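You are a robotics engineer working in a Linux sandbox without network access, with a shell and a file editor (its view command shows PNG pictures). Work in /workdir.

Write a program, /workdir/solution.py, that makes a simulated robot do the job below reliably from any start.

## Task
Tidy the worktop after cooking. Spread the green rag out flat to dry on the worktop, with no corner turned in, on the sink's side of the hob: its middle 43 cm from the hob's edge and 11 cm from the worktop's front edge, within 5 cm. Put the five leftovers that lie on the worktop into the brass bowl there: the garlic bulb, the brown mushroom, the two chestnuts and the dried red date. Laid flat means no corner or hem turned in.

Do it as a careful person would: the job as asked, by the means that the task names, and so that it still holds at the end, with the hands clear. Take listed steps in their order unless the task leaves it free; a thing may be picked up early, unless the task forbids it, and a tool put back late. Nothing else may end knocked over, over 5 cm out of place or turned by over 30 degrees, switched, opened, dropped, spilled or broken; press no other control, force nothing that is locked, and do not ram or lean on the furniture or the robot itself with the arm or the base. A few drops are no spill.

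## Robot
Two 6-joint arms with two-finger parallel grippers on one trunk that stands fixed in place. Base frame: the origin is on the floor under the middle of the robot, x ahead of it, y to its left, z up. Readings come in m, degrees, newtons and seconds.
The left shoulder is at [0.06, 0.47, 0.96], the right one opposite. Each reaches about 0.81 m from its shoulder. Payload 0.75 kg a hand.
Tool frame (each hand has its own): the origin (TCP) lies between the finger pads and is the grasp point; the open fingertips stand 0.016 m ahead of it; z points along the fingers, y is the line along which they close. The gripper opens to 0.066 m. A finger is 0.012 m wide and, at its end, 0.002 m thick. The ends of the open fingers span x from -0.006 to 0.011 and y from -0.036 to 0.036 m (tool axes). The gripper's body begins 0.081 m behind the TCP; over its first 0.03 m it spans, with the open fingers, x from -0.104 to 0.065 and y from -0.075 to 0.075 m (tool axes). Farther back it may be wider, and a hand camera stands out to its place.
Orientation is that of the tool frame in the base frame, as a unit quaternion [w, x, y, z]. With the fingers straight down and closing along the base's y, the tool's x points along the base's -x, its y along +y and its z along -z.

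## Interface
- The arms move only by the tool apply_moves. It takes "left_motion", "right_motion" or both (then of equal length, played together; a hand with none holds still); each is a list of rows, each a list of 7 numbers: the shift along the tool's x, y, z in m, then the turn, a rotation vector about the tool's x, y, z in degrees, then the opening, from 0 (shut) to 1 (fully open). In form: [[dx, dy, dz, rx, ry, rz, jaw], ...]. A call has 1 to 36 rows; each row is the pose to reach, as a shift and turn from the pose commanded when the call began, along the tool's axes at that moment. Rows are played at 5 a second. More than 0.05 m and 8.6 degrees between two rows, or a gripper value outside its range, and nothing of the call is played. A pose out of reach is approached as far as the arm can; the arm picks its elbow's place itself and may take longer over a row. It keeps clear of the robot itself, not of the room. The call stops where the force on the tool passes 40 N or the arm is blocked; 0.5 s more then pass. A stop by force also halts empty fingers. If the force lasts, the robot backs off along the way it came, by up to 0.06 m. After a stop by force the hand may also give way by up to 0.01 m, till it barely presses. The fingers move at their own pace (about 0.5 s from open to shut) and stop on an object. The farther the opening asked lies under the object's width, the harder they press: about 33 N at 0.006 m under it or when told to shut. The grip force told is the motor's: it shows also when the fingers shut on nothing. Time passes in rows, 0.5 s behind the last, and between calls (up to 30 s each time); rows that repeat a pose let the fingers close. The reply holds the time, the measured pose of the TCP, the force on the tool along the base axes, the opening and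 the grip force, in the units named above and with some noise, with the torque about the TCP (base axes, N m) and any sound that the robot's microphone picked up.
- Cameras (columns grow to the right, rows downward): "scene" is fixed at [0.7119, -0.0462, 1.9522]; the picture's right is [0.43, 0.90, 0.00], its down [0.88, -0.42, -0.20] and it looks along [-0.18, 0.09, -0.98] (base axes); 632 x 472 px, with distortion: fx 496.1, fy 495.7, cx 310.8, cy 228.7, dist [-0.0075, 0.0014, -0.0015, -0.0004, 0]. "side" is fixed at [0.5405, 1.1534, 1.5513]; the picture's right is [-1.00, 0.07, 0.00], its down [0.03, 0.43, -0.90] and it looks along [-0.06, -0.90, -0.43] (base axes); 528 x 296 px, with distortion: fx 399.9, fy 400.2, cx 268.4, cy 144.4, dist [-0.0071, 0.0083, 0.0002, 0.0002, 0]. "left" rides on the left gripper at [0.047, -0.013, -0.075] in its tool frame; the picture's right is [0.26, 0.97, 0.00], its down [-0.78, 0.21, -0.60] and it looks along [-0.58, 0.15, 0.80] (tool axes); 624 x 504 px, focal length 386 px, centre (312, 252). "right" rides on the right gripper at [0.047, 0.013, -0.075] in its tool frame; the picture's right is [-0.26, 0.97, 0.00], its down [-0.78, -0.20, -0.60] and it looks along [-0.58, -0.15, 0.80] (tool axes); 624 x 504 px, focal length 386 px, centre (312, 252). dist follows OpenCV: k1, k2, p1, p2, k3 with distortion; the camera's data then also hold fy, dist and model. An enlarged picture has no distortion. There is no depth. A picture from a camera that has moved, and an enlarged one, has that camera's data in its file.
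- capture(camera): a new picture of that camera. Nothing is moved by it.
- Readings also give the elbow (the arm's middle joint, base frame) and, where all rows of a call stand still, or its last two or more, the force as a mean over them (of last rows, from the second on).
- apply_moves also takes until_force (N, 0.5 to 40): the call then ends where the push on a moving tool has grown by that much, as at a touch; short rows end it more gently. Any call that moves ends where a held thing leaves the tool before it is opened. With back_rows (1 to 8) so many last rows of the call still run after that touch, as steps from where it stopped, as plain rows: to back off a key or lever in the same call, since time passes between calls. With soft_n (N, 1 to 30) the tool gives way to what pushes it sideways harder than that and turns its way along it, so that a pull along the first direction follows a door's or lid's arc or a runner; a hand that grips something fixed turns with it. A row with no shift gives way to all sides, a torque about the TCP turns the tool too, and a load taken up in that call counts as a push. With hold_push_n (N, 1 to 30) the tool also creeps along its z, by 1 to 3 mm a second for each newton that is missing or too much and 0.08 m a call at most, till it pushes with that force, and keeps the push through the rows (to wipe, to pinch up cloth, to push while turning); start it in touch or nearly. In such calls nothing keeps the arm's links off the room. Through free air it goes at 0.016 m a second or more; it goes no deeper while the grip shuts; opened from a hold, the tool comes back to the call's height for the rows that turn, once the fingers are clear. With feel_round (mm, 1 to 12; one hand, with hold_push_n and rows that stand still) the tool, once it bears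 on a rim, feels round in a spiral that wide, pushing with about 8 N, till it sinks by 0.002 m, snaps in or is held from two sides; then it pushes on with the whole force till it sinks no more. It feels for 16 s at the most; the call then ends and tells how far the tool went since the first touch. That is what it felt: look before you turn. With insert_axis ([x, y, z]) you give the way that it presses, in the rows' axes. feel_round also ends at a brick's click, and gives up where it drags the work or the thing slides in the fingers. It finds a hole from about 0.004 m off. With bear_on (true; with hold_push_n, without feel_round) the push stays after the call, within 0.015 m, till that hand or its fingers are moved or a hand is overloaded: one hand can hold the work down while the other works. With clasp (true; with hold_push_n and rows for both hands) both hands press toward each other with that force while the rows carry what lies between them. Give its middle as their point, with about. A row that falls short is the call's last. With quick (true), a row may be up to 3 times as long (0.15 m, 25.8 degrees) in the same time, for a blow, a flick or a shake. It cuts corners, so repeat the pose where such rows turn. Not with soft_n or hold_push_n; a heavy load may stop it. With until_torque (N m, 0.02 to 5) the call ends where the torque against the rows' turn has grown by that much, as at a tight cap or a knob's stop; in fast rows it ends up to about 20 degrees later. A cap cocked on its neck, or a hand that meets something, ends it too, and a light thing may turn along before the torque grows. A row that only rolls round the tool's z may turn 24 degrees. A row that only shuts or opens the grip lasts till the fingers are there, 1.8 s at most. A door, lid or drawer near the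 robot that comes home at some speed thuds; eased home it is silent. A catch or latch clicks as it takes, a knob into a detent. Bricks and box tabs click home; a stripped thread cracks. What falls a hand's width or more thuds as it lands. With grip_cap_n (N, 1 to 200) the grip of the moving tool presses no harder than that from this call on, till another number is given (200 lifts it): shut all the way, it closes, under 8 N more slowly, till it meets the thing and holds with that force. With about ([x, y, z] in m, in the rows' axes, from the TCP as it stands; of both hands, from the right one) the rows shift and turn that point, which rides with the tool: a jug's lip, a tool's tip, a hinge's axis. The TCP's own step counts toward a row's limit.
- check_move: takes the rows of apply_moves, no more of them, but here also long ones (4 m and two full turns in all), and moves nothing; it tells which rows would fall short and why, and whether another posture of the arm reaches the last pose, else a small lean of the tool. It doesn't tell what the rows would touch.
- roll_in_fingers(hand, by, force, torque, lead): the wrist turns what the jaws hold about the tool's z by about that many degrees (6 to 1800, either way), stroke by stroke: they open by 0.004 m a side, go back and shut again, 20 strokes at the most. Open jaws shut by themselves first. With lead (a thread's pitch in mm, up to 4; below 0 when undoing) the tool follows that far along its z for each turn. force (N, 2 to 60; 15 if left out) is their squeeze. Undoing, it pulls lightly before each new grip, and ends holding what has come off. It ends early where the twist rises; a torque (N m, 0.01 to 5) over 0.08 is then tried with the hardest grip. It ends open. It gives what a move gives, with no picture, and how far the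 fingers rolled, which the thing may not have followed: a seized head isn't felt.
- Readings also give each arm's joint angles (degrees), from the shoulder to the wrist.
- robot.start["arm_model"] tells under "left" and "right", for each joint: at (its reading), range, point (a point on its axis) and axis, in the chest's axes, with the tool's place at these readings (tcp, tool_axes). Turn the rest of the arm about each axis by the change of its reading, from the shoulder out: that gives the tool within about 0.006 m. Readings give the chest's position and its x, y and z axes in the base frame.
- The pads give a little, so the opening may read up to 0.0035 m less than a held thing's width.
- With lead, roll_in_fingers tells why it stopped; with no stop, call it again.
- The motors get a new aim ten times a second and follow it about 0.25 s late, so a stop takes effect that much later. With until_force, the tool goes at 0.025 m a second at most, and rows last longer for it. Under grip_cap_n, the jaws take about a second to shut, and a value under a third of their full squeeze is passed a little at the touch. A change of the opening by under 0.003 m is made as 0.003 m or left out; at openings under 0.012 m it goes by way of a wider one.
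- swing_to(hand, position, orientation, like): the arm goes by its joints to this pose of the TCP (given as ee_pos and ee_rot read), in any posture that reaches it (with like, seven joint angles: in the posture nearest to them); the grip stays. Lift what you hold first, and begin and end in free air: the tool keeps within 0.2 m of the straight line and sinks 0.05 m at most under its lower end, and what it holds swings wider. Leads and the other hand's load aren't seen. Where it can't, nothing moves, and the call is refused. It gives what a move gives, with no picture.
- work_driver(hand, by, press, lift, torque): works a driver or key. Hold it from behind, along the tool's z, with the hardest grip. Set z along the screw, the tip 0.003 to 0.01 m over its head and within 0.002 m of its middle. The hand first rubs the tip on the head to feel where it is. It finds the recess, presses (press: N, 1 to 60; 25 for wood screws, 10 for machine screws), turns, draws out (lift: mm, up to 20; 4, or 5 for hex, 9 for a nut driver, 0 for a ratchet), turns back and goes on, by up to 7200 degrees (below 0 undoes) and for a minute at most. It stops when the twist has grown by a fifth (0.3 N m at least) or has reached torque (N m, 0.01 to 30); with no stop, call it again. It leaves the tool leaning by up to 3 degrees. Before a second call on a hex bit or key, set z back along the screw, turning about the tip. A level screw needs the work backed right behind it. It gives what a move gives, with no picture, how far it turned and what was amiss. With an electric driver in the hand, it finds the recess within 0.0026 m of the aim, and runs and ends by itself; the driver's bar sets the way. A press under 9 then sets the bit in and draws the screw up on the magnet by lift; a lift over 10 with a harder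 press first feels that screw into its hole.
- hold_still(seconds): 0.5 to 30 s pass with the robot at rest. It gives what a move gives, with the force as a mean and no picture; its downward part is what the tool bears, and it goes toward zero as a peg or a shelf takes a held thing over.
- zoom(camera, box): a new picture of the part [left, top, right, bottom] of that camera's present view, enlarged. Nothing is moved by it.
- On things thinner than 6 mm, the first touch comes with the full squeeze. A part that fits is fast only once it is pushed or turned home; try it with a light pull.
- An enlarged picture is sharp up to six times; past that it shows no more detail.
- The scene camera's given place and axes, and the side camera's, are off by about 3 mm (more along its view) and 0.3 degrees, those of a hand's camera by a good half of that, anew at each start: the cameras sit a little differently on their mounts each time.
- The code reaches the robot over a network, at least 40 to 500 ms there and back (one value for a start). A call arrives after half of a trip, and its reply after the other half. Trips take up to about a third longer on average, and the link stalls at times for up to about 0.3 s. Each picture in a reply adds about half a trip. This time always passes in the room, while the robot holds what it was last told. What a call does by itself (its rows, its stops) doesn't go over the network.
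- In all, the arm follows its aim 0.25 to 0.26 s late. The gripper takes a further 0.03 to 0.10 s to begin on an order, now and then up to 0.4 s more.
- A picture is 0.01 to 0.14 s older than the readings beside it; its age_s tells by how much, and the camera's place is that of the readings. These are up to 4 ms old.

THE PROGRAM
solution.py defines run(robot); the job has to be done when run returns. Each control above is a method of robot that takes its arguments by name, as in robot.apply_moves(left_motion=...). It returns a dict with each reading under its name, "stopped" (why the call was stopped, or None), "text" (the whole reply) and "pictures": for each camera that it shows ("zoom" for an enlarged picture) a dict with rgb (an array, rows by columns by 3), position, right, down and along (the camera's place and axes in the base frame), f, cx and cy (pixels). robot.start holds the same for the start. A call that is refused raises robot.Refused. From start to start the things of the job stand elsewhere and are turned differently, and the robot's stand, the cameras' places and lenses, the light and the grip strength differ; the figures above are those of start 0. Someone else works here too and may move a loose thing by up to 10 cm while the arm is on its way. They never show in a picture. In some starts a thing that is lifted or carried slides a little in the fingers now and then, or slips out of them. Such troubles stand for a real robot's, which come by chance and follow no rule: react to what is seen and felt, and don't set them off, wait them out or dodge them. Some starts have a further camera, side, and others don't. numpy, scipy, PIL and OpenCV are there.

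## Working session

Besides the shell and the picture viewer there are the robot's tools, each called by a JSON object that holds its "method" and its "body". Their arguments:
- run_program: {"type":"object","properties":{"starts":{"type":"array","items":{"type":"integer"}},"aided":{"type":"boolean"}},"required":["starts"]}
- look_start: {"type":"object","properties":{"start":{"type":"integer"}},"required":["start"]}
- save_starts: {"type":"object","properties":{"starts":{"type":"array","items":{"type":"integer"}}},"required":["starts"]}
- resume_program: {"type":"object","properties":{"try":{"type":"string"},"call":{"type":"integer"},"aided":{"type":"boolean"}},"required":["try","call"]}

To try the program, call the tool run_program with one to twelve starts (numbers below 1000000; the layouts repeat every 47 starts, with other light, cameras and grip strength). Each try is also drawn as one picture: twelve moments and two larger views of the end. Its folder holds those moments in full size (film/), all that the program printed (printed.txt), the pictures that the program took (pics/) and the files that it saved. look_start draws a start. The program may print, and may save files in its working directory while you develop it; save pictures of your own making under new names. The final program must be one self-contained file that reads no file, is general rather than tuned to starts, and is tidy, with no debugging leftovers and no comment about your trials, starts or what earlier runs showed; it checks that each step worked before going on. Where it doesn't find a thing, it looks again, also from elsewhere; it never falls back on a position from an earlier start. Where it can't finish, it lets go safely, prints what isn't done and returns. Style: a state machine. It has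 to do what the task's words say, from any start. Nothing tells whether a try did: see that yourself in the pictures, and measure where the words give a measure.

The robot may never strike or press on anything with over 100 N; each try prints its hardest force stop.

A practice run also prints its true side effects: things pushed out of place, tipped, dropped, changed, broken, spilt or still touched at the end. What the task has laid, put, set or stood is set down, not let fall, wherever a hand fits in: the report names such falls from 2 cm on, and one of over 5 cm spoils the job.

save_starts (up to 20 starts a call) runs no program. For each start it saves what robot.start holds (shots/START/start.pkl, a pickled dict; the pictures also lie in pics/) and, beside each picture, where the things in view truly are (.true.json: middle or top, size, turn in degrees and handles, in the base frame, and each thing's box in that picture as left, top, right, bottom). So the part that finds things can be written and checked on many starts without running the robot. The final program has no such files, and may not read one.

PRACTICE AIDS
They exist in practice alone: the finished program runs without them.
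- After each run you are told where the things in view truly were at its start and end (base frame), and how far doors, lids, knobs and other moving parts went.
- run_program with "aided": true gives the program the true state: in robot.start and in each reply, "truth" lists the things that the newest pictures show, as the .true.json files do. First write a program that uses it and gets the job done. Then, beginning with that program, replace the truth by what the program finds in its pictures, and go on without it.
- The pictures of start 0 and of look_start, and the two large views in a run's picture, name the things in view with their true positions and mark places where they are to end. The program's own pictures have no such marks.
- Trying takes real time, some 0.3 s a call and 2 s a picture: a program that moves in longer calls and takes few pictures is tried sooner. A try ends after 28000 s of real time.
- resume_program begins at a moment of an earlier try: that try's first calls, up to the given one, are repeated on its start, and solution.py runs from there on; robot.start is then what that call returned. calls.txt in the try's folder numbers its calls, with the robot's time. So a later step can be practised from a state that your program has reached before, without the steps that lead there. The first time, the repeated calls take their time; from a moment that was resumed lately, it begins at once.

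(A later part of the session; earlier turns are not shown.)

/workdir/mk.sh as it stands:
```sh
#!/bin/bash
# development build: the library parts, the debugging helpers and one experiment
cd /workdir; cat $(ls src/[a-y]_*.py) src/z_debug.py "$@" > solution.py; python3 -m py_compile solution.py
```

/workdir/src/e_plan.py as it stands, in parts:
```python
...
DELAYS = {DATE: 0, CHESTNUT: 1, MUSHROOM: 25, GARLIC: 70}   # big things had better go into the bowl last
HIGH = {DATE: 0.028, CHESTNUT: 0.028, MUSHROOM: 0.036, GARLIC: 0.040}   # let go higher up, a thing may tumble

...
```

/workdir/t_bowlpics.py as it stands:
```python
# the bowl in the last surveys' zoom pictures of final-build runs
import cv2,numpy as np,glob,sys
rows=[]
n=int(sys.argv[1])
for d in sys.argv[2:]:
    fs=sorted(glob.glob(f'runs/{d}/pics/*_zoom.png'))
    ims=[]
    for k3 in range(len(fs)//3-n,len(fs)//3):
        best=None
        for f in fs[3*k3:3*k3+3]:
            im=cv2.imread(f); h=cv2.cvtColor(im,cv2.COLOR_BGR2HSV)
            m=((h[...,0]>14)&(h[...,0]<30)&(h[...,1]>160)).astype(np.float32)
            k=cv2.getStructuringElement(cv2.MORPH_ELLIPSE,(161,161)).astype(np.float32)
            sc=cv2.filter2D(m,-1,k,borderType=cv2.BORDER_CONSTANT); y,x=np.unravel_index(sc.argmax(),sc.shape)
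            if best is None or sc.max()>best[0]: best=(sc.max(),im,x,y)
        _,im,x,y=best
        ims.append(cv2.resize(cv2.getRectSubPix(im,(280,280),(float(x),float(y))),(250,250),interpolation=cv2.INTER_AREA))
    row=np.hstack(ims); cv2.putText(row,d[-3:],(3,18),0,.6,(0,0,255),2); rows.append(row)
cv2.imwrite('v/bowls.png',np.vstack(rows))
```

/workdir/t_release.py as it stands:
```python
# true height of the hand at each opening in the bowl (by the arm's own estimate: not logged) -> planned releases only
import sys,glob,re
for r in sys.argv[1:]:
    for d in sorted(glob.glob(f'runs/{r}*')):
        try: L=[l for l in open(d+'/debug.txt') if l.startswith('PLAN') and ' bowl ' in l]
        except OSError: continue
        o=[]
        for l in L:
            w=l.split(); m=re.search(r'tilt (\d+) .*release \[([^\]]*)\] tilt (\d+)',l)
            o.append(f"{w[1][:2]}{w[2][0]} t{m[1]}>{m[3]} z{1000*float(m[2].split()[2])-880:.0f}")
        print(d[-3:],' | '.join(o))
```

{"method": "run_program", "body": {"starts": [703,707,711,715,719,723,727,731,735,739,743,747]}}

```text
start 703: the program ran to its end; ended at 236 s after 137 calls; force stops 0; side effects: none; picture: runs/063_start703/film.png
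truly, at the start (base frame, m): green rag middle [0.56, 0.299, 0.881], its own corners [[0.495, 0.359, 0.881], [0.528, 0.216, 0.881], [0.625, 0.239, 0.881], [0.591, 0.381, 0.881]], 100% lying open; worktop top [0.64, -0.1, 0.88], turned -90.0 degrees; dried jujube middle [0.485, -0.275, 0.888], turned -90.0 degrees; brass bowl middle [0.515, -0.114, 0.908], turned -90.0 degrees; garlic bulb middle [0.608, -0.298, 0.898], turned 88.0 degrees; shiitake mushroom middle [0.566, 0.089, 0.897], turned 67.0 degrees; chestnut middle [0.485, 0.075, 0.89], turned -90.0 degrees; chestnut middle [0.485, 0.13, 0.89], turned -90.0 degrees
truly, at the end (base frame, m): green rag middle [0.584, 0.093, 0.881], its own corners [[0.534, 0.166, 0.881], [0.535, 0.018, 0.881], [0.634, 0.02, 0.881], [0.632, 0.166, 0.881]], 100% lying open; worktop top [0.64, -0.1, 0.88], turned -90.0 degrees; dried jujube middle [0.505, -0.128, 0.892], turned -57.0 degrees; brass bowl middle [0.516, -0.114, 0.908], turned -91.0 degrees; garlic bulb middle [0.499, -0.131, 0.918], turned 37.0 degrees; shiitake mushroom middle [0.531, -0.098, 0.916], turned 108.0 degrees; chestnut middle [0.534, -0.128, 0.896], turned -153.0 degrees; chestnut middle [0.517, -0.1, 0.895], turned -63.0 degrees
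truly, parts that move: top kitchen drawer slides from 0 (shut) to 400 (open) mm: 0 at the start, 0 to 0 on the way, 0 at the end; tap lever turns from 0 (shut) to 55 (open) degrees: 0 at the start, 0 to 0 on the way, 0 at the end
The rag is laid out and the leftovers are in the bowl.

start 707: the program ran to its end; ended at 212 s after 136 calls; force stops 0; side effects: none; picture: runs/063_start707/film.png
truly, at the start (base frame, m): green rag middle [0.56, 0.199, 0.881], its own corners [[0.495, 0.259, 0.881], [0.528, 0.116, 0.881], [0.625, 0.139, 0.881], [0.591, 0.281, 0.881]], 100% lying open; worktop top [0.64, -0.2, 0.88], turned -90.0 degrees; dried jujube middle [0.485, -0.375, 0.888], turned -90.0 degrees; brass bowl middle [0.515, -0.214, 0.908], turned -90.0 degrees; garlic bulb middle [0.585, -0.322, 0.898], turned 3.0 degrees; shiitake mushroom middle [0.641, -0.094, 0.897], turned -73.0 degrees; chestnut middle [0.485, -0.025, 0.89], turned -90.0 degrees; chestnut middle [0.485, 0.03, 0.89], turned -90.0 degrees
truly, at the end (base frame, m): green rag middle [0.583, -0.003, 0.881], its own corners [[0.53, 0.069, 0.881], [0.537, -0.08, 0.881], [0.636, -0.074, 0.881], [0.629, 0.072, 0.881]], 100% lying open; worktop top [0.64, -0.2, 0.88], turned -90.0 degrees; brass bowl middle [0.515, -0.214, 0.908], turned -90.0 degrees; garlic bulb middle [0.498, -0.226, 0.918], turned 103.0 degrees; shiitake mushroom middle [0.536, -0.197, 0.922], turned -40.0 degrees; chestnut middle [0.529, -0.203, 0.894], turned -131.0 degrees; chestnut middle [0.534, -0.224, 0.898], turned -112.0 degrees
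truly, parts that move: top kitchen drawer slides from 0 (shut) to 400 (open) mm: 0 at the start, 0 to 0 on the way, 0 at the end; middle kitchen drawer slides from 0 (shut) to 400 (open) mm: 0 at the start, 0 to 0 on the way, 0 at the end; tap lever turns from 0 (shut) to 55 (open) degrees: 0 at the start, 0 to 0 on the way, 0 at the end
The rag is laid out and the leftovers are in the bowl.

start 711: the program ran to its end; ended at 230 s after 137 calls; force stops 0; side effects: none; picture: runs/063_start711/film.png
truly, at the start (base frame, m): green rag middle [0.56, 0.299, 0.881], its own corners [[0.495, 0.359, 0.881], [0.528, 0.216, 0.881], [0.625, 0.239, 0.881], [0.591, 0.381, 0.881]], 100% lying open; worktop top [0.64, -0.1, 0.88], turned -90.0 degrees; dried jujube middle [0.485, -0.275, 0.888], turned -90.0 degrees; brass bowl middle [0.515, -0.114, 0.908], turned -90.0 degrees; garlic bulb middle [0.551, -0.222, 0.898], turned -65.0 degrees; shiitake mushroom middle [0.612, 0.002, 0.897], turned 52.0 degrees; chestnut middle [0.485, 0.075, 0.89], turned -90.0 degrees; chestnut middle [0.485, 0.13, 0.89], turned -90.0 degrees
truly, at the end (base frame, m): green rag middle [0.589, 0.093, 0.881], its own corners [[0.548, 0.172, 0.881], [0.532, 0.025, 0.881], [0.63, 0.015, 0.881], [0.646, 0.16, 0.881]], 100% lying open; worktop top [0.64, -0.1, 0.88], turned -90.0 degrees; dried jujube middle [0.506, -0.13, 0.892], turned -70.0 degrees; brass bowl middle [0.515, -0.114, 0.908], turned -90.0 degrees; garlic bulb middle [0.496, -0.131, 0.918], turned -119.0 degrees; shiitake mushroom middle [0.535, -0.117, 0.914], turned 135.0 degrees; chestnut middle [0.497, -0.107, 0.898], turned -94.0 degrees; chestnut middle [0.52, -0.095, 0.894], turned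 -82.0 degrees
truly, parts that move: top kitchen drawer slides from 0 (shut) to 400 (open) mm: 0 at the start, 0 to 0 on the way, 0 at the end; middle kitchen drawer slides from 0 (shut) to 400 (open) mm: 0 at the start, 0 to 0 on the way, 0 at the end; tap lever turns from 0 (shut) to 55 (open) degrees: 0 at the start, 0 to 0 on the way, 0 at the end
The rag is laid out and the leftovers are in the bowl.

start 715: the program ran to its end; ended at 224 s after 150 calls; force stops 0; side effects: none; picture: runs/063_start715/film.png
truly, at the start (base frame, m): green rag middle [0.56, 0.249, 0.881], its own corners [[0.495, 0.309, 0.881], [0.528, 0.166, 0.881], [0.625, 0.19, 0.881], [0.591, 0.331, 0.881]], 100% lying open; worktop top [0.64, -0.15, 0.88], turned -90.0 degrees; dried jujube middle [0.485, -0.325, 0.888], turned -90.0 degrees; brass bowl middle [0.515, -0.164, 0.908], turned -90.0 degrees; garlic bulb middle [0.58, -0.299, 0.898], turned 156.0 degrees; shiitake mushroom middle [0.521, -0.058, 0.897], turned -80.0 degrees; chestnut middle [0.485, 0.025, 0.89], turned -90.0 degrees; chestnut middle [0.485, 0.08, 0.89], turned -90.0 degrees
truly, at the end (base frame, m): green rag middle [0.585, 0.039, 0.881], its own corners [[0.534, 0.112, 0.881], [0.535, -0.036, 0.881], [0.635, -0.034, 0.881], [0.633, 0.112, 0.881]], 100% lying open; worktop top [0.64, -0.15, 0.88], turned -90.0 degrees; dried jujube middle [0.503, -0.158, 0.892], turned -60.0 degrees; brass bowl middle [0.515, -0.164, 0.908], turned -90.0 degrees; garlic bulb middle [0.494, -0.176, 0.923], turned -89.0 degrees; shiitake mushroom middle [0.526, -0.147, 0.914], turned -129.0 degrees; chestnut middle [0.503, -0.18, 0.899], turned -28.0 degrees; chestnut middle [0.529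, -0.176, 0.896], turned -31.0 degrees
truly, parts that move: top kitchen drawer slides from 0 (shut) to 400 (open) mm: 0 at the start, 0 to 0 on the way, 0 at the end; tap lever turns from 0 (shut) to 55 (open) degrees: 0 at the start, 0 to 0 on the way, 0 at the end
The fingers haven't closed on the mushroom.
The rag is laid out and the leftovers are in the bowl.

start 719: the program ran to its end; ended at 225 s after 138 calls; force stops 0; side effects: none; picture: runs/063_start719/film.png
truly, at the start (base frame, m): green rag middle [0.61, 0.249, 0.881], its own corners [[0.545, 0.309, 0.881], [0.578, 0.166, 0.881], [0.675, 0.189, 0.881], [0.641, 0.331, 0.881]], 100% lying open; worktop top [0.69, -0.15, 0.88], turned -90.0 degrees; dried jujube middle [0.535, -0.325, 0.888], turned -90.0 degrees; brass bowl middle [0.565, -0.164, 0.908], turned -90.0 degrees; garlic bulb middle [0.658, -0.333, 0.898], turned 17.0 degrees; shiitake mushroom middle [0.626, 0.003, 0.897], turned 136.0 degrees; chestnut middle [0.535, 0.025, 0.89], turned -90.0 degrees; chestnut middle [0.535, 0.08, 0.89], turned -90.0 degrees
truly, at the end (base frame, m): green rag middle [0.634, 0.051, 0.881], its own corners [[0.581, 0.122, 0.881], [0.59, -0.026, 0.881], [0.688, -0.019, 0.881], [0.679, 0.126, 0.881]], 100% lying open; worktop top [0.69, -0.15, 0.88], turned -90.0 degrees; dried jujube middle [0.573, -0.149, 0.892], turned -29.0 degrees; brass bowl middle [0.565, -0.164, 0.908], turned -90.0 degrees; garlic bulb middle [0.547, -0.174, 0.919], turned 69.0 degrees; shiitake mushroom middle [0.586, -0.161, 0.915], turned 108.0 degrees; chestnut middle [0.576, -0.187, 0.895], turned 158.0 degrees; chestnut middle [0.551, -0.164, 0.894], turned -116.0 degrees
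truly, parts that move: top kitchen drawer slides from 0 (shut) to 400 (open) mm: 0 at the start, 0 to 0 on the way, 0 at the end; tap lever turns from 0 (shut) to 55 (open) degrees: 0 at the start, 0 to 0 on the way, 0 at the end
The rag is laid out and the leftovers are in the bowl.

start 723: the program ran to its end; ended at 207 s after 136 calls; force stops 0; side effects: garlic bulb was let fall 2 cm into its place; chestnut was let fall 2 cm into its place; chestnut was let fall 4 cm into its place; picture: runs/063_start723/film.png
truly, at the start (base frame, m): green rag middle [0.56, 0.349, 0.881], its own corners [[0.495, 0.409, 0.881], [0.528, 0.266, 0.881], [0.625, 0.29, 0.881], [0.591, 0.431, 0.881]], 100% lying open; worktop top [0.64, -0.05, 0.88], turned -90.0 degrees; dried jujube middle [0.485, -0.225, 0.888], turned -90.0 degrees; brass bowl middle [0.515, -0.064, 0.908], turned -90.0 degrees; garlic bulb middle [0.552, -0.174, 0.898], turned 69.0 degrees; shiitake mushroom middle [0.614, 0.125, 0.897], turned -141.0 degrees; chestnut middle [0.485, 0.125, 0.89], turned -90.0 degrees; chestnut middle [0.485, 0.18, 0.89], turned -90.0 degrees
truly, at the end (base frame, m): green rag middle [0.588, 0.139, 0.881], its own corners [[0.538, 0.212, 0.881], [0.539, 0.064, 0.881], [0.638, 0.066, 0.881], [0.636, 0.213, 0.881]], 100% lying open; worktop top [0.64, -0.05, 0.88], turned -90.0 degrees; dried jujube middle [0.524, -0.046, 0.892], turned -87.0 degrees; brass bowl middle [0.515, -0.064, 0.908], turned -90.0 degrees; garlic bulb middle [0.502, -0.08, 0.913], turned 5.0 degrees; shiitake mushroom middle [0.531, -0.046, 0.919], turned -119.0 degrees; chestnut middle [0.499, -0.053, 0.899], turned -16.0 degrees; chestnut middle [0.53,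 -0.07, 0.894], turned -118.0 degrees
truly, parts that move: top kitchen drawer slides from 0 (shut) to 400 (open) mm: 0 at the start, 0 to 0 on the way, 0 at the end; tap lever turns from 0 (shut) to 55 (open) degrees: 0 at the start, 0 to 0 on the way, 0 at the end
The rag is laid out and the leftovers are in the bowl.

start 727: the program ran to its end; ended at 215 s after 136 calls; force stops 0; side effects: none; picture: runs/063_start727/film.png
truly, at the start (base frame, m): green rag middle [0.56, 0.249, 0.881], its own corners [[0.495, 0.309, 0.881], [0.528, 0.166, 0.881], [0.625, 0.189, 0.881], [0.591, 0.331, 0.881]], 100% lying open; worktop top [0.64, -0.15, 0.88], turned -90.0 degrees; dried jujube middle [0.485, -0.325, 0.888], turned -90.0 degrees; brass bowl middle [0.515, -0.164, 0.908], turned -90.0 degrees; garlic bulb middle [0.563, -0.319, 0.898], turned -68.0 degrees; shiitake mushroom middle [0.601, -0.011, 0.897], turned -75.0 degrees; chestnut middle [0.485, 0.025, 0.89], turned -90.0 degrees; chestnut middle [0.485, 0.08, 0.89], turned -90.0 degrees
truly, at the end (base frame, m): green rag middle [0.582, 0.039, 0.881], its own corners [[0.53, 0.11, 0.881], [0.535, -0.037, 0.881], [0.633, -0.032, 0.881], [0.628, 0.113, 0.881]], 100% lying open; worktop top [0.64, -0.15, 0.88], turned -90.0 degrees; dried jujube middle [0.505, -0.177, 0.892], turned -38.0 degrees; brass bowl middle [0.515, -0.164, 0.908], turned -90.0 degrees; garlic bulb middle [0.495, -0.179, 0.917], turned -93.0 degrees; shiitake mushroom middle [0.519, -0.142, 0.919], turned -16.0 degrees; chestnut middle [0.49, -0.154, 0.897], turned -114.0 degrees; chestnut middle [0.534, -0.158, 0.894], turned -115.0 degrees
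truly, parts that move: top kitchen drawer slides from 0 (shut) to 400 (open) mm: 0 at the start, 0 to 0 on the way, 0 at the end; tap lever turns from 0 (shut) to 55 (open) degrees: 0 at the start, 0 to 0 on the way, 0 at the end
The rag is laid out and the leftovers are in the bowl.

start 731: the program ran to its end; ended at 282 s after 162 calls; force stops 0; side effects: none; picture: runs/063_start731/film.png
truly, at the start (base frame, m): green rag middle [0.61, 0.299, 0.881], its own corners [[0.545, 0.359, 0.881], [0.578, 0.216, 0.881], [0.675, 0.239, 0.881], [0.641, 0.381, 0.881]], 100% lying open; worktop top [0.69, -0.1, 0.88], turned -90.0 degrees; dried jujube middle [0.535, -0.275, 0.888], turned -90.0 degrees; brass bowl middle [0.565, -0.114, 0.908], turned -90.0 degrees; garlic bulb middle [0.615, -0.273, 0.898], turned -164.0 degrees; shiitake mushroom middle [0.612, 0.077, 0.897], turned 89.0 degrees; chestnut middle [0.535, 0.075, 0.89], turned -90.0 degrees; chestnut middle [0.535, 0.13, 0.89], turned -90.0 degrees
truly, at the end (base frame, m): green rag middle [0.636, 0.086, 0.881], its own corners [[0.586, 0.16, 0.881], [0.587, 0.011, 0.881], [0.685, 0.013, 0.881], [0.684, 0.159, 0.881]], 100% lying open; worktop top [0.69, -0.1, 0.88], turned -90.0 degrees; brass bowl middle [0.566, -0.113, 0.908], turned -90.0 degrees; garlic bulb middle [0.548, -0.127, 0.921], turned -102.0 degrees; shiitake mushroom middle [0.583, -0.096, 0.921], turned 125.0 degrees; chestnut middle [0.575, -0.106, 0.894], turned -87.0 degrees; chestnut middle [0.567, -0.134, 0.896], turned -133.0 degrees
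truly, parts that move: top kitchen drawer slides from 0 (shut) to 400 (open) mm: 0 at the start, 0 to 0 on the way, 0 at the end; tap lever turns from 0 (shut) to 55 (open) degrees: 0 at the start, 0 to 0 on the way, 0 at the end
The rag is laid out and the leftovers are in the bowl.

start 735: the program ran to its end; ended at 247 s after 157 calls; force stops 0; side effects: none; picture: runs/063_start735/film.png
truly, at the start (base frame, m): green rag middle [0.61, 0.299, 0.881], its own corners [[0.545, 0.359, 0.881], [0.578, 0.216, 0.881], [0.675, 0.239, 0.881], [0.641, 0.381, 0.881]], 100% lying open; worktop top [0.69, -0.1, 0.88], turned -90.0 degrees; dried jujube middle [0.535, -0.275, 0.888], turned -90.0 degrees; brass bowl middle [0.565, -0.114, 0.908], turned -90.0 degrees; garlic bulb middle [0.678, -0.262, 0.898], turned 42.0 degrees; shiitake mushroom middle [0.558, 0.013, 0.897], turned 175.0 degrees; chestnut middle [0.535, 0.075, 0.89], turned -90.0 degrees; chestnut middle [0.535, 0.13, 0.89], turned -90.0 degrees
truly, at the end (base frame, m): green rag middle [0.635, 0.095, 0.881], its own corners [[0.585, 0.168, 0.881], [0.586, 0.02, 0.881], [0.686, 0.022, 0.881], [0.683, 0.168, 0.881]], 100% lying open; worktop top [0.69, -0.1, 0.88], turned -90.0 degrees; dried jujube middle [0.544, -0.111, 0.892], turned -15.0 degrees; brass bowl middle [0.565, -0.114, 0.908], turned -90.0 degrees; garlic bulb middle [0.542, -0.114, 0.918], turned -1.0 degrees; shiitake mushroom middle [0.585, -0.114, 0.913], turned -112.0 degrees; chestnut middle [0.57, -0.133, 0.894], turned -113.0 degrees; chestnut middle [0.568, -0.097, 0.894], turned -77.0 degrees
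truly, parts that move: top kitchen drawer slides from 0 (shut) to 400 (open) mm: 0 at the start, 0 to 0 on the way, 0 at the end; tap lever turns from 0 (shut) to 55 (open) degrees: 0 at the start, 0 to 0 on the way, 0 at the end
The rag is laid out and the leftovers are in the bowl.

start 739: the program ran to its end; ended at 252 s after 161 calls; force stops 0; side effects: none; picture: runs/063_start739/film.png
truly, at the start (base frame, m): green rag middle [0.61, 0.249, 0.881], its own corners [[0.545, 0.309, 0.881], [0.578, 0.166, 0.881], [0.675, 0.189, 0.881], [0.641, 0.331, 0.881]], 100% lying open; worktop top [0.69, -0.15, 0.88], turned -90.0 degrees; dried jujube middle [0.535, -0.325, 0.888], turned -90.0 degrees; brass bowl middle [0.565, -0.164, 0.908], turned -90.0 degrees; garlic bulb middle [0.544, -0.257, 0.898], turned -90.0 degrees; shiitake mushroom middle [0.633, -0.007, 0.897], turned -3.0 degrees; chestnut middle [0.535, 0.025, 0.89], turned -90.0 degrees; chestnut middle [0.535, 0.08, 0.89], turned -90.0 degrees
truly, at the end (base frame, m): green rag middle [0.642, 0.04, 0.881], its own corners [[0.583, 0.106, 0.881], [0.602, -0.039, 0.881], [0.701, -0.027, 0.881], [0.68, 0.118, 0.881]], 100% lying open; worktop top [0.69, -0.15, 0.88], turned -90.0 degrees; dried jujube middle [0.563, -0.146, 0.892], turned -55.0 degrees; brass bowl middle [0.565, -0.164, 0.908], turned -90.0 degrees; garlic bulb middle [0.55, -0.185, 0.917], turned -121.0 degrees; shiitake mushroom middle [0.581, -0.148, 0.916], turned 25.0 degrees; chestnut middle [0.58, -0.172, 0.894], turned -90.0 degrees; chestnut middle [0.54, -0.167, 0.896], turned -50.0 degrees
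truly, parts that move: top kitchen drawer slides from 0 (shut) to 400 (open) mm: 0 at the start, 0 to 0 on the way, 0 at the end; tap lever turns from 0 (shut) to 55 (open) degrees: 0 at the start, 0 to 0 on the way, 0 at the end
The fingers don't get down round the mushroom.
The mushroom isn't where it was.
The rag is laid out and the leftovers are in the bowl.

start 743: the program ran to its end; ended at 263 s after 135 calls; force stops 0; side effects: none; picture: runs/063_start743/film.png
truly, at the start (base frame, m): green rag middle [0.56, 0.249, 0.881], its own corners [[0.495, 0.309, 0.881], [0.528, 0.166, 0.881], [0.625, 0.19, 0.881], [0.591, 0.331, 0.881]], 100% lying open; worktop top [0.64, -0.15, 0.88], turned -90.0 degrees; dried jujube middle [0.485, -0.325, 0.888], turned -90.0 degrees; brass bowl middle [0.515, -0.164, 0.908], turned -90.0 degrees; garlic bulb middle [0.593, -0.278, 0.898], turned -63.0 degrees; shiitake mushroom middle [0.566, -0.013, 0.897], turned -172.0 degrees; chestnut middle [0.485, 0.025, 0.89], turned -90.0 degrees; chestnut middle [0.485, 0.08, 0.89], turned -90.0 degrees
truly, at the end (base frame, m): green rag middle [0.585, 0.042, 0.881], its own corners [[0.533, 0.114, 0.881], [0.537, -0.034, 0.881], [0.635, -0.031, 0.881], [0.631, 0.116, 0.881]], 100% lying open; worktop top [0.64, -0.15, 0.88], turned -90.0 degrees; dried jujube middle [0.517, -0.154, 0.892], turned -56.0 degrees; brass bowl middle [0.515, -0.164, 0.908], turned -90.0 degrees; garlic bulb middle [0.49, -0.169, 0.923], turned -129.0 degrees; shiitake mushroom middle [0.533, -0.151, 0.917], turned -133.0 degrees; chestnut middle [0.488, -0.158, 0.897], turned -112.0 degrees; chestnut middle [0.516, -0.182, 0.894], turned -143.0 degrees
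truly, parts that move: top kitchen drawer slides from 0 (shut) to 400 (open) mm: 0 at the start, 0 to 0 on the way, 0 at the end; tap lever turns from 0 (shut) to 55 (open) degrees: 0 at the start, 0 to 0 on the way, 0 at the end
The rag is laid out and the leftovers are in the bowl.

start 747: the program ran to its end; ended at 245 s after 154 calls; force stops 0; side effects: none; picture: runs/063_start747/film.png
truly, at the start (base frame, m): green rag middle [0.61, 0.299, 0.881], its own corners [[0.545, 0.359, 0.881], [0.578, 0.216, 0.881], [0.675, 0.24, 0.881], [0.641, 0.381, 0.881]], 100% lying open; worktop top [0.69, -0.1, 0.88], turned -90.0 degrees; dried jujube middle [0.535, -0.275, 0.888], turned -90.0 degrees; brass bowl middle [0.565, -0.114, 0.908], turned -90.0 degrees; garlic bulb middle [0.606, -0.301, 0.898], turned -58.0 degrees; shiitake mushroom middle [0.624, -0.009, 0.897], turned 87.0 degrees; chestnut middle [0.535, 0.075, 0.89], turned -90.0 degrees; chestnut middle [0.535, 0.13, 0.89], turned -90.0 degrees
truly, at the end (base frame, m): green rag middle [0.635, 0.093, 0.881], its own corners [[0.585, 0.166, 0.881], [0.586, 0.018, 0.881], [0.685, 0.02, 0.881], [0.683, 0.166, 0.881]], 100% lying open; worktop top [0.69, -0.1, 0.88], turned -90.0 degrees; dried jujube middle [0.555, -0.131, 0.892], turned -82.0 degrees; brass bowl middle [0.565, -0.114, 0.908], turned -90.0 degrees; garlic bulb middle [0.544, -0.124, 0.918], turned -78.0 degrees; shiitake mushroom middle [0.582, -0.127, 0.916], turned 100.0 degrees; chestnut middle [0.57, -0.106, 0.894], turned -91.0 degrees; chestnut middle [0.582, -0.086, 0.902], turned -3.0 degrees
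truly, parts that move: top kitchen drawer slides from 0 (shut) to 400 (open) mm: 0 at the start, 0 to 0 on the way, 0 at the end; tap lever turns from 0 (shut) to 55 (open) degrees: 0 at the start, 0 to 0 on the way, 0 at the end; front ring knob turns from 0 (shut) to 150 (open) degrees: 0 at the start, 0 to 0 on the way, 0 at the end
The rag is laid out and the leftovers are in the bowl.
```

```bash
cd /workdir && python3 t_release.py 063; grep -h "^PLAN" runs/063_start723/debug.txt | sed -e 's/PLAN //' | cut -c1-170; python3 t_bowlpics.py 5 063_start723 063_start707 063_start731; ls shots | tr '\n' ' '
```

```text
703 dar t0>16 z28 | chr t44>24 z37 | chr t54>24 z36 | mur t56>24 z53 | gar t20>8 z57
707 dar t0>0 z26 | chr t28>8 z36 | chr t36>8 z40 | mur t16>16 z51 | gar t4>0 z50
711 dar t0>16 z28 | chr t44>24 z37 | chr t54>24 z36 | mur t52>24 z52 | gar t12>8 z58
715 dar t0>8 z27 | chr t32>16 z37 | chr t44>8 z39 | mur t20>24 z48 | gar t4>0 z58
719 dar t0>24 z29 | chr t44>24 z38 | chr t54>24 z38 | mur t4>24 z47 | gar t28>16 z59
723 dar t0>24 z29 | chl t20>48 z58 | chl t0>48 z58 | mur t50>32 z50 | gar t16>16 z59
727 dar t0>8 z27 | chr t36>16 z36 | chr t48>16 z37 | mur t28>24 z48 | gar t0>0 z54
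731 dar t0>24 z35 | chr t54>32 z39 | mur t52>32 z48 | chr t54>24 z52 | gar t16>24 z55
735 dar t0>24 z36 | chr t52>32 z39 | chr t44>32 z39 | mur t20>32 z55 | gar t32>24 z61
739 dar t0>24 z29 | chr t48>24 z39 | chr t54>24 z38 | mur t44>32 z48 | gar t28>16 z52
743 dar t0>8 z27 | chr t36>16 z36 | chr t48>16 z36 | mur t0>16 z51 | gar t12>8 z55
747 dar t0>24 z36 | chr t54>32 z39 | mur t54>32 z51 | chr t54>40 z53 | gar t12>24 z61
mushroom left worktop at [0.613 0.127 0.898] yaw -44 tilt 36 width 0.052 open 0.066 cost 2.1 16.8 release [0.498 0.065 0.899] tilt 36.0
slide left [0.561 0.323 0.902] [0.578 0.112 0.902] tilt 32.0
date right bowl at [ 0.487 -0.224  0.896] yaw 0 tilt 0 width 0.021 open 0.045 cost 1.1 4.0 release [ 0.519 -0.051  0.909] tilt 24.0
chestnut left bowl at [0.484 0.123 0.898] yaw -45 tilt 20 width 0.029 open 0.042 cost 3.1 17.1 release [ 0.51  -0.063  0.938] tilt 48.0
chestnut left bowl at [0.483 0.182 0.897] yaw -4 tilt 0 width 0.033 open 0.057 cost 1.4 19.8 release [ 0.509 -0.058  0.938] tilt 48.0
mushroom right bowl at [0.496 0.067 0.9  ] yaw 21 tilt 50 width 0.052 open 0.066 cost 5.5 10.6 release [ 0.529 -0.051  0.93 ] tilt 32.0
garlic right bowl at [ 0.55  -0.173  0.899] yaw 67 tilt 16 width 0.052 open 0.066 cost 1.0 6.2 release [ 0.498 -0.071  0.939] tilt 16.0
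0 1 10 1000 11 12 13 14 15 16 17 18 19 2 20 2001 21 22 23 24 25 26 27 28 29 3 30 30002 31 32 33 34 35 36 37 38 39 4 40 400003 41 42 43 44 45 46 47 48 49 5 50 5000 5001 5002 5003 5004 5005 5006 5007 5008 5009 5010 5011 5012 5013 5014 5015 5016 5017 5018 5019 5020 5021 5022 5023 5024 5025 5026 5027 5028 5029 5030 5031 5032 5033 5034 5035 5036 5037 5038 5039 5040 5041 5042 5043 5044 5045 5046 5047 5048 5049 5050 5051 5052 5053 5054 5055 5056 5057 5058 5059 51 6 60 61 7 7000 7001 7002 7003 7004 7005 7006 7007 7008 7009 7010 7011 7012 7013 7014 7015 7016 7017 7018 7019 777777 8 9 999999 
```

View /workdir/v/bowls.png

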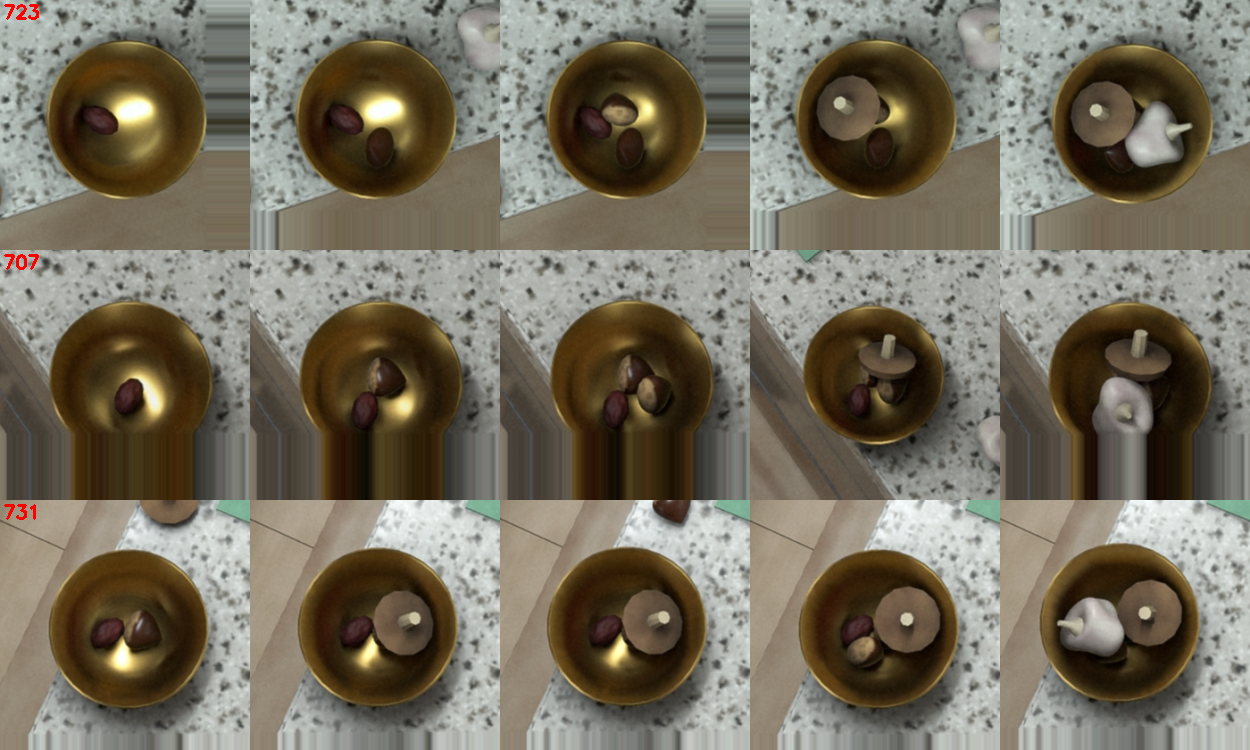

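```bash
cd /workdir && cat lib.py | head -20; (timeout 550 python3 t_plan.py $(seq 0 2 46) > v/plan_a.txt 2>&1 &  timeout 550 python3 t_plan.py $(seq 1 2 45) > v/plan_b.txt 2>&1; wait); cat v/plan_a.txt v/plan_b.txt | sort -n > v/plan_old.txt; wc -l v/plan_old.txt; grep -E "[dc]:[lr]B t[0-9]+ s-?[0-9]+ c[0-9]+ h(3[4-9]|[4-9][0-9])" v/plan_old.txt | sed -e 's/ s-\?[0-9]*//g' -e 's/rag [^|]*|/rag |/' | cut -c1-230
```

```text
import glob
exec(''.join(open(f).read() for f in sorted(glob.glob('/workdir/src/[a-y]_*.py')))+open('/workdir/src/z_debug.py').read())
47 v/plan_old.txt
16 [0.01 0.05] 28s m:lw t24 c16 @[ 25 354] | rag | d:rB t0 c4 h18 | c:rB t54 c13 h23 | c:lB t0 c16 h40 | m:rB t48 c13 h37 | g:rB t40 c10 h48
17 [0.   0.05] 22s m:lw t32 c18 @[ 25 338] | rag | d:rB t0 c4 h15 | c:rB t50 c11 h25 | c:lB t0 c15 h39 | m:rB t56 c13 h37 | g:rB t8 c7 h44
18 [0.   0.05] 24s m:lw t32 c16 @[ 25 346] | rag | d:rB t0 c4 h12 | c:rB t54 c13 h24 | c:lB t0 c16 h39 | m:rB t50 c13 h37 | g:rB t16 c9 h45
21 [-0.    0.04] 28s m:lw t20 c17 @[ 25 346] | rag | d:rB t0 c4 h12 | c:rB t54 c10 h25 | c:lB t0 c16 h40 | m:lB t20 c14 h45 | g:rB t12 c12 h52
40 [0.01 0.06] 33s m:lw t28 c18 @[ 25 346] | rag | d:rB t0 c4 h16 | c:lB t4 c14 h37 | m:lB t20 c14 h46 | c:lw t20 c28 @[ 32 338] | c:rB t50 c24 h40 | g:rB t16 c11 h47
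```

```bash
cd /workdir && sed -i 's/HIGH = {DATE: 0.028, CHESTNUT: 0.028,/HIGH = {DATE: 0.020, CHESTNUT: 0.020,/' src/e_plan.py && grep -n "^HIGH" src/e_plan.py && (timeout 570 python3 t_plan.py $(seq 0 2 46) > v/plan_a.txt 2>&1 &  timeout 570 python3 t_plan.py $(seq 1 2 45) > v/plan_b.txt 2>&1; wait); cat v/plan_a.txt v/plan_b.txt | sort -n > v/plan_new.txt; wc -l v/plan_new.txt; f(){ sed -e 's/ s-\?[0-9]*//g' -e 's/rag [^|]*|/rag |/' | cut -c1-230; }; grep -E "^(16|17|18|21|40) " v/plan_new.txt | f; echo; grep -E "[dc]:[lr]B t[0-9]+ s-?[0-9]+ c[0-9]+ h(3[4-9]|[4-9][0-9])|STUCK|NO|S[Bw]" v/plan_new.txt | f; for v in old new; do echo $v relays $(grep -o ':[lr]w' v/plan_$v.txt | wc -l) stems $(grep -o ':[lr]S' v/plan_$v.txt | wc -l); done
```

```text
21:HIGH = {DATE: 0.020, CHESTNUT: 0.020, MUSHROOM: 0.036, GARLIC: 0.040}   # let go higher up, a thing may tumble
47 v/plan_new.txt
16 [0.01 0.05] 29s m:lw t24 c16 @[ 25 354] | rag | d:rB t0 c4 h18 | c:rB t54 c14 h20 | m:rB t48 c11 h30 | c:lw t20 c21 @[ 24 346] | c:rB t44 c16 h30 | g:rB t40 c8 h44
17 [0.   0.05] 25s m:lw t32 c18 @[ 25 338] | rag | d:rB t0 c4 h15 | c:rB t50 c11 h21 | m:rB t56 c13 h36 | c:lw t20 c18 @[ 32 346] | c:rB t52 c14 h28 | g:rB t8 c5 h40
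18 [0.   0.05] 29s m:lw t32 c16 @[ 25 346] | rag | d:rB t0 c4 h12 | c:rB t54 c14 h21 | m:rB t50 c11 h36 | c:lw t20 c23 @[ 24 338] | c:rw t44 c17 @[48 50] | c:rB t4 c10 h28 | g:rB t16 c7 h42
21 [-0.    0.04] 31s m:lw t20 c17 @[ 25 346] | rag | d:rB t0 c4 h12 | c:rB t54 c12 h19 | m:rB t56 c12 h28 | c:lw t16 c23 @[ 32 386] | c:rB t54 c19 h33 | g:rB t12 c6 h41
40 [0.01 0.06] 36s m:lw t28 c18 @[ 25 346] | rag | d:rB t0 c4 h16 | c:rB t54 c35 h21 | m:rB t50 c12 h35 | c:lw t20 c26 @[ 32 338] | c:rB t50 c22 h35 | g:rB t16 c9 h46

40 [0.01 0.06] 36s m:lw t28 c18 @[ 25 346] | rag | d:rB t0 c4 h16 | c:rB t54 c35 h21 | m:rB t50 c12 h35 | c:lw t20 c26 @[ 32 338] | c:rB t50 c22 h35 | g:rB t16 c9 h46
43 [-0.  0.] 16s rag | d:rB t0 c3 h10 | c:rB t44 c6 h19 | c:rB t54 c13 h28 | m:rSB t44 c20 h36 | g:rB t4 c5 h41
old relays 53 stems 1
new relays 59 stems 1
```

```bash
cd /workdir && ./mk.sh && echo built
```

```text
built
```

{"method": "run_program", "body": {"starts": [792]}}

```text
start 792: the program ran to its end; ended at 236 s after 155 calls; force stops 0; side effects: chestnut was let fall 3 cm into its place; picture: runs/064_start792/film.png
truly, at the start (base frame, m): green rag middle [0.56, 0.349, 0.881], its own corners [[0.495, 0.409, 0.881], [0.528, 0.266, 0.881], [0.625, 0.289, 0.881], [0.591, 0.431, 0.881]], 100% lying open; worktop top [0.64, -0.05, 0.88], turned -90.0 degrees; dried jujube middle [0.485, -0.225, 0.888], turned -90.0 degrees; brass bowl middle [0.515, -0.064, 0.908], turned -90.0 degrees; garlic bulb middle [0.575, -0.216, 0.898], turned 107.0 degrees; shiitake mushroom middle [0.597, 0.129, 0.897], turned -73.0 degrees; chestnut middle [0.485, 0.125, 0.89], turned -90.0 degrees; chestnut middle [0.485, 0.18, 0.89], turned -90.0 degrees
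truly, at the end (base frame, m): green rag middle [0.571, 0.145, 0.881], its own corners [[0.505, 0.205, 0.881], [0.541, 0.061, 0.881], [0.637, 0.087, 0.881], [0.6, 0.228, 0.881]], 100% lying open; worktop top [0.64, -0.05, 0.88], turned -90.0 degrees; dried jujube middle [0.524, -0.05, 0.892], turned -50.0 degrees; brass bowl middle [0.515, -0.064, 0.908], turned -90.0 degrees; garlic bulb middle [0.498, -0.081, 0.92], turned 127.0 degrees; shiitake mushroom middle [0.533, -0.051, 0.918], turned -56.0 degrees; chestnut middle [0.532, -0.081, 0.895], turned -125.0 degrees; chestnut middle [0.5, -0.067, 0.894], turned -96.0 degrees
truly, parts that move: top kitchen drawer slides from 0 (shut) to 400 (open) mm: 0 at the start, 0 to 0 on the way, 0 at the end; tap lever turns from 0 (shut) to 55 (open) degrees: 0 at the start, 0 to 0 on the way, 0 at the end
The rag is laid out and the leftovers are in the bowl.
```

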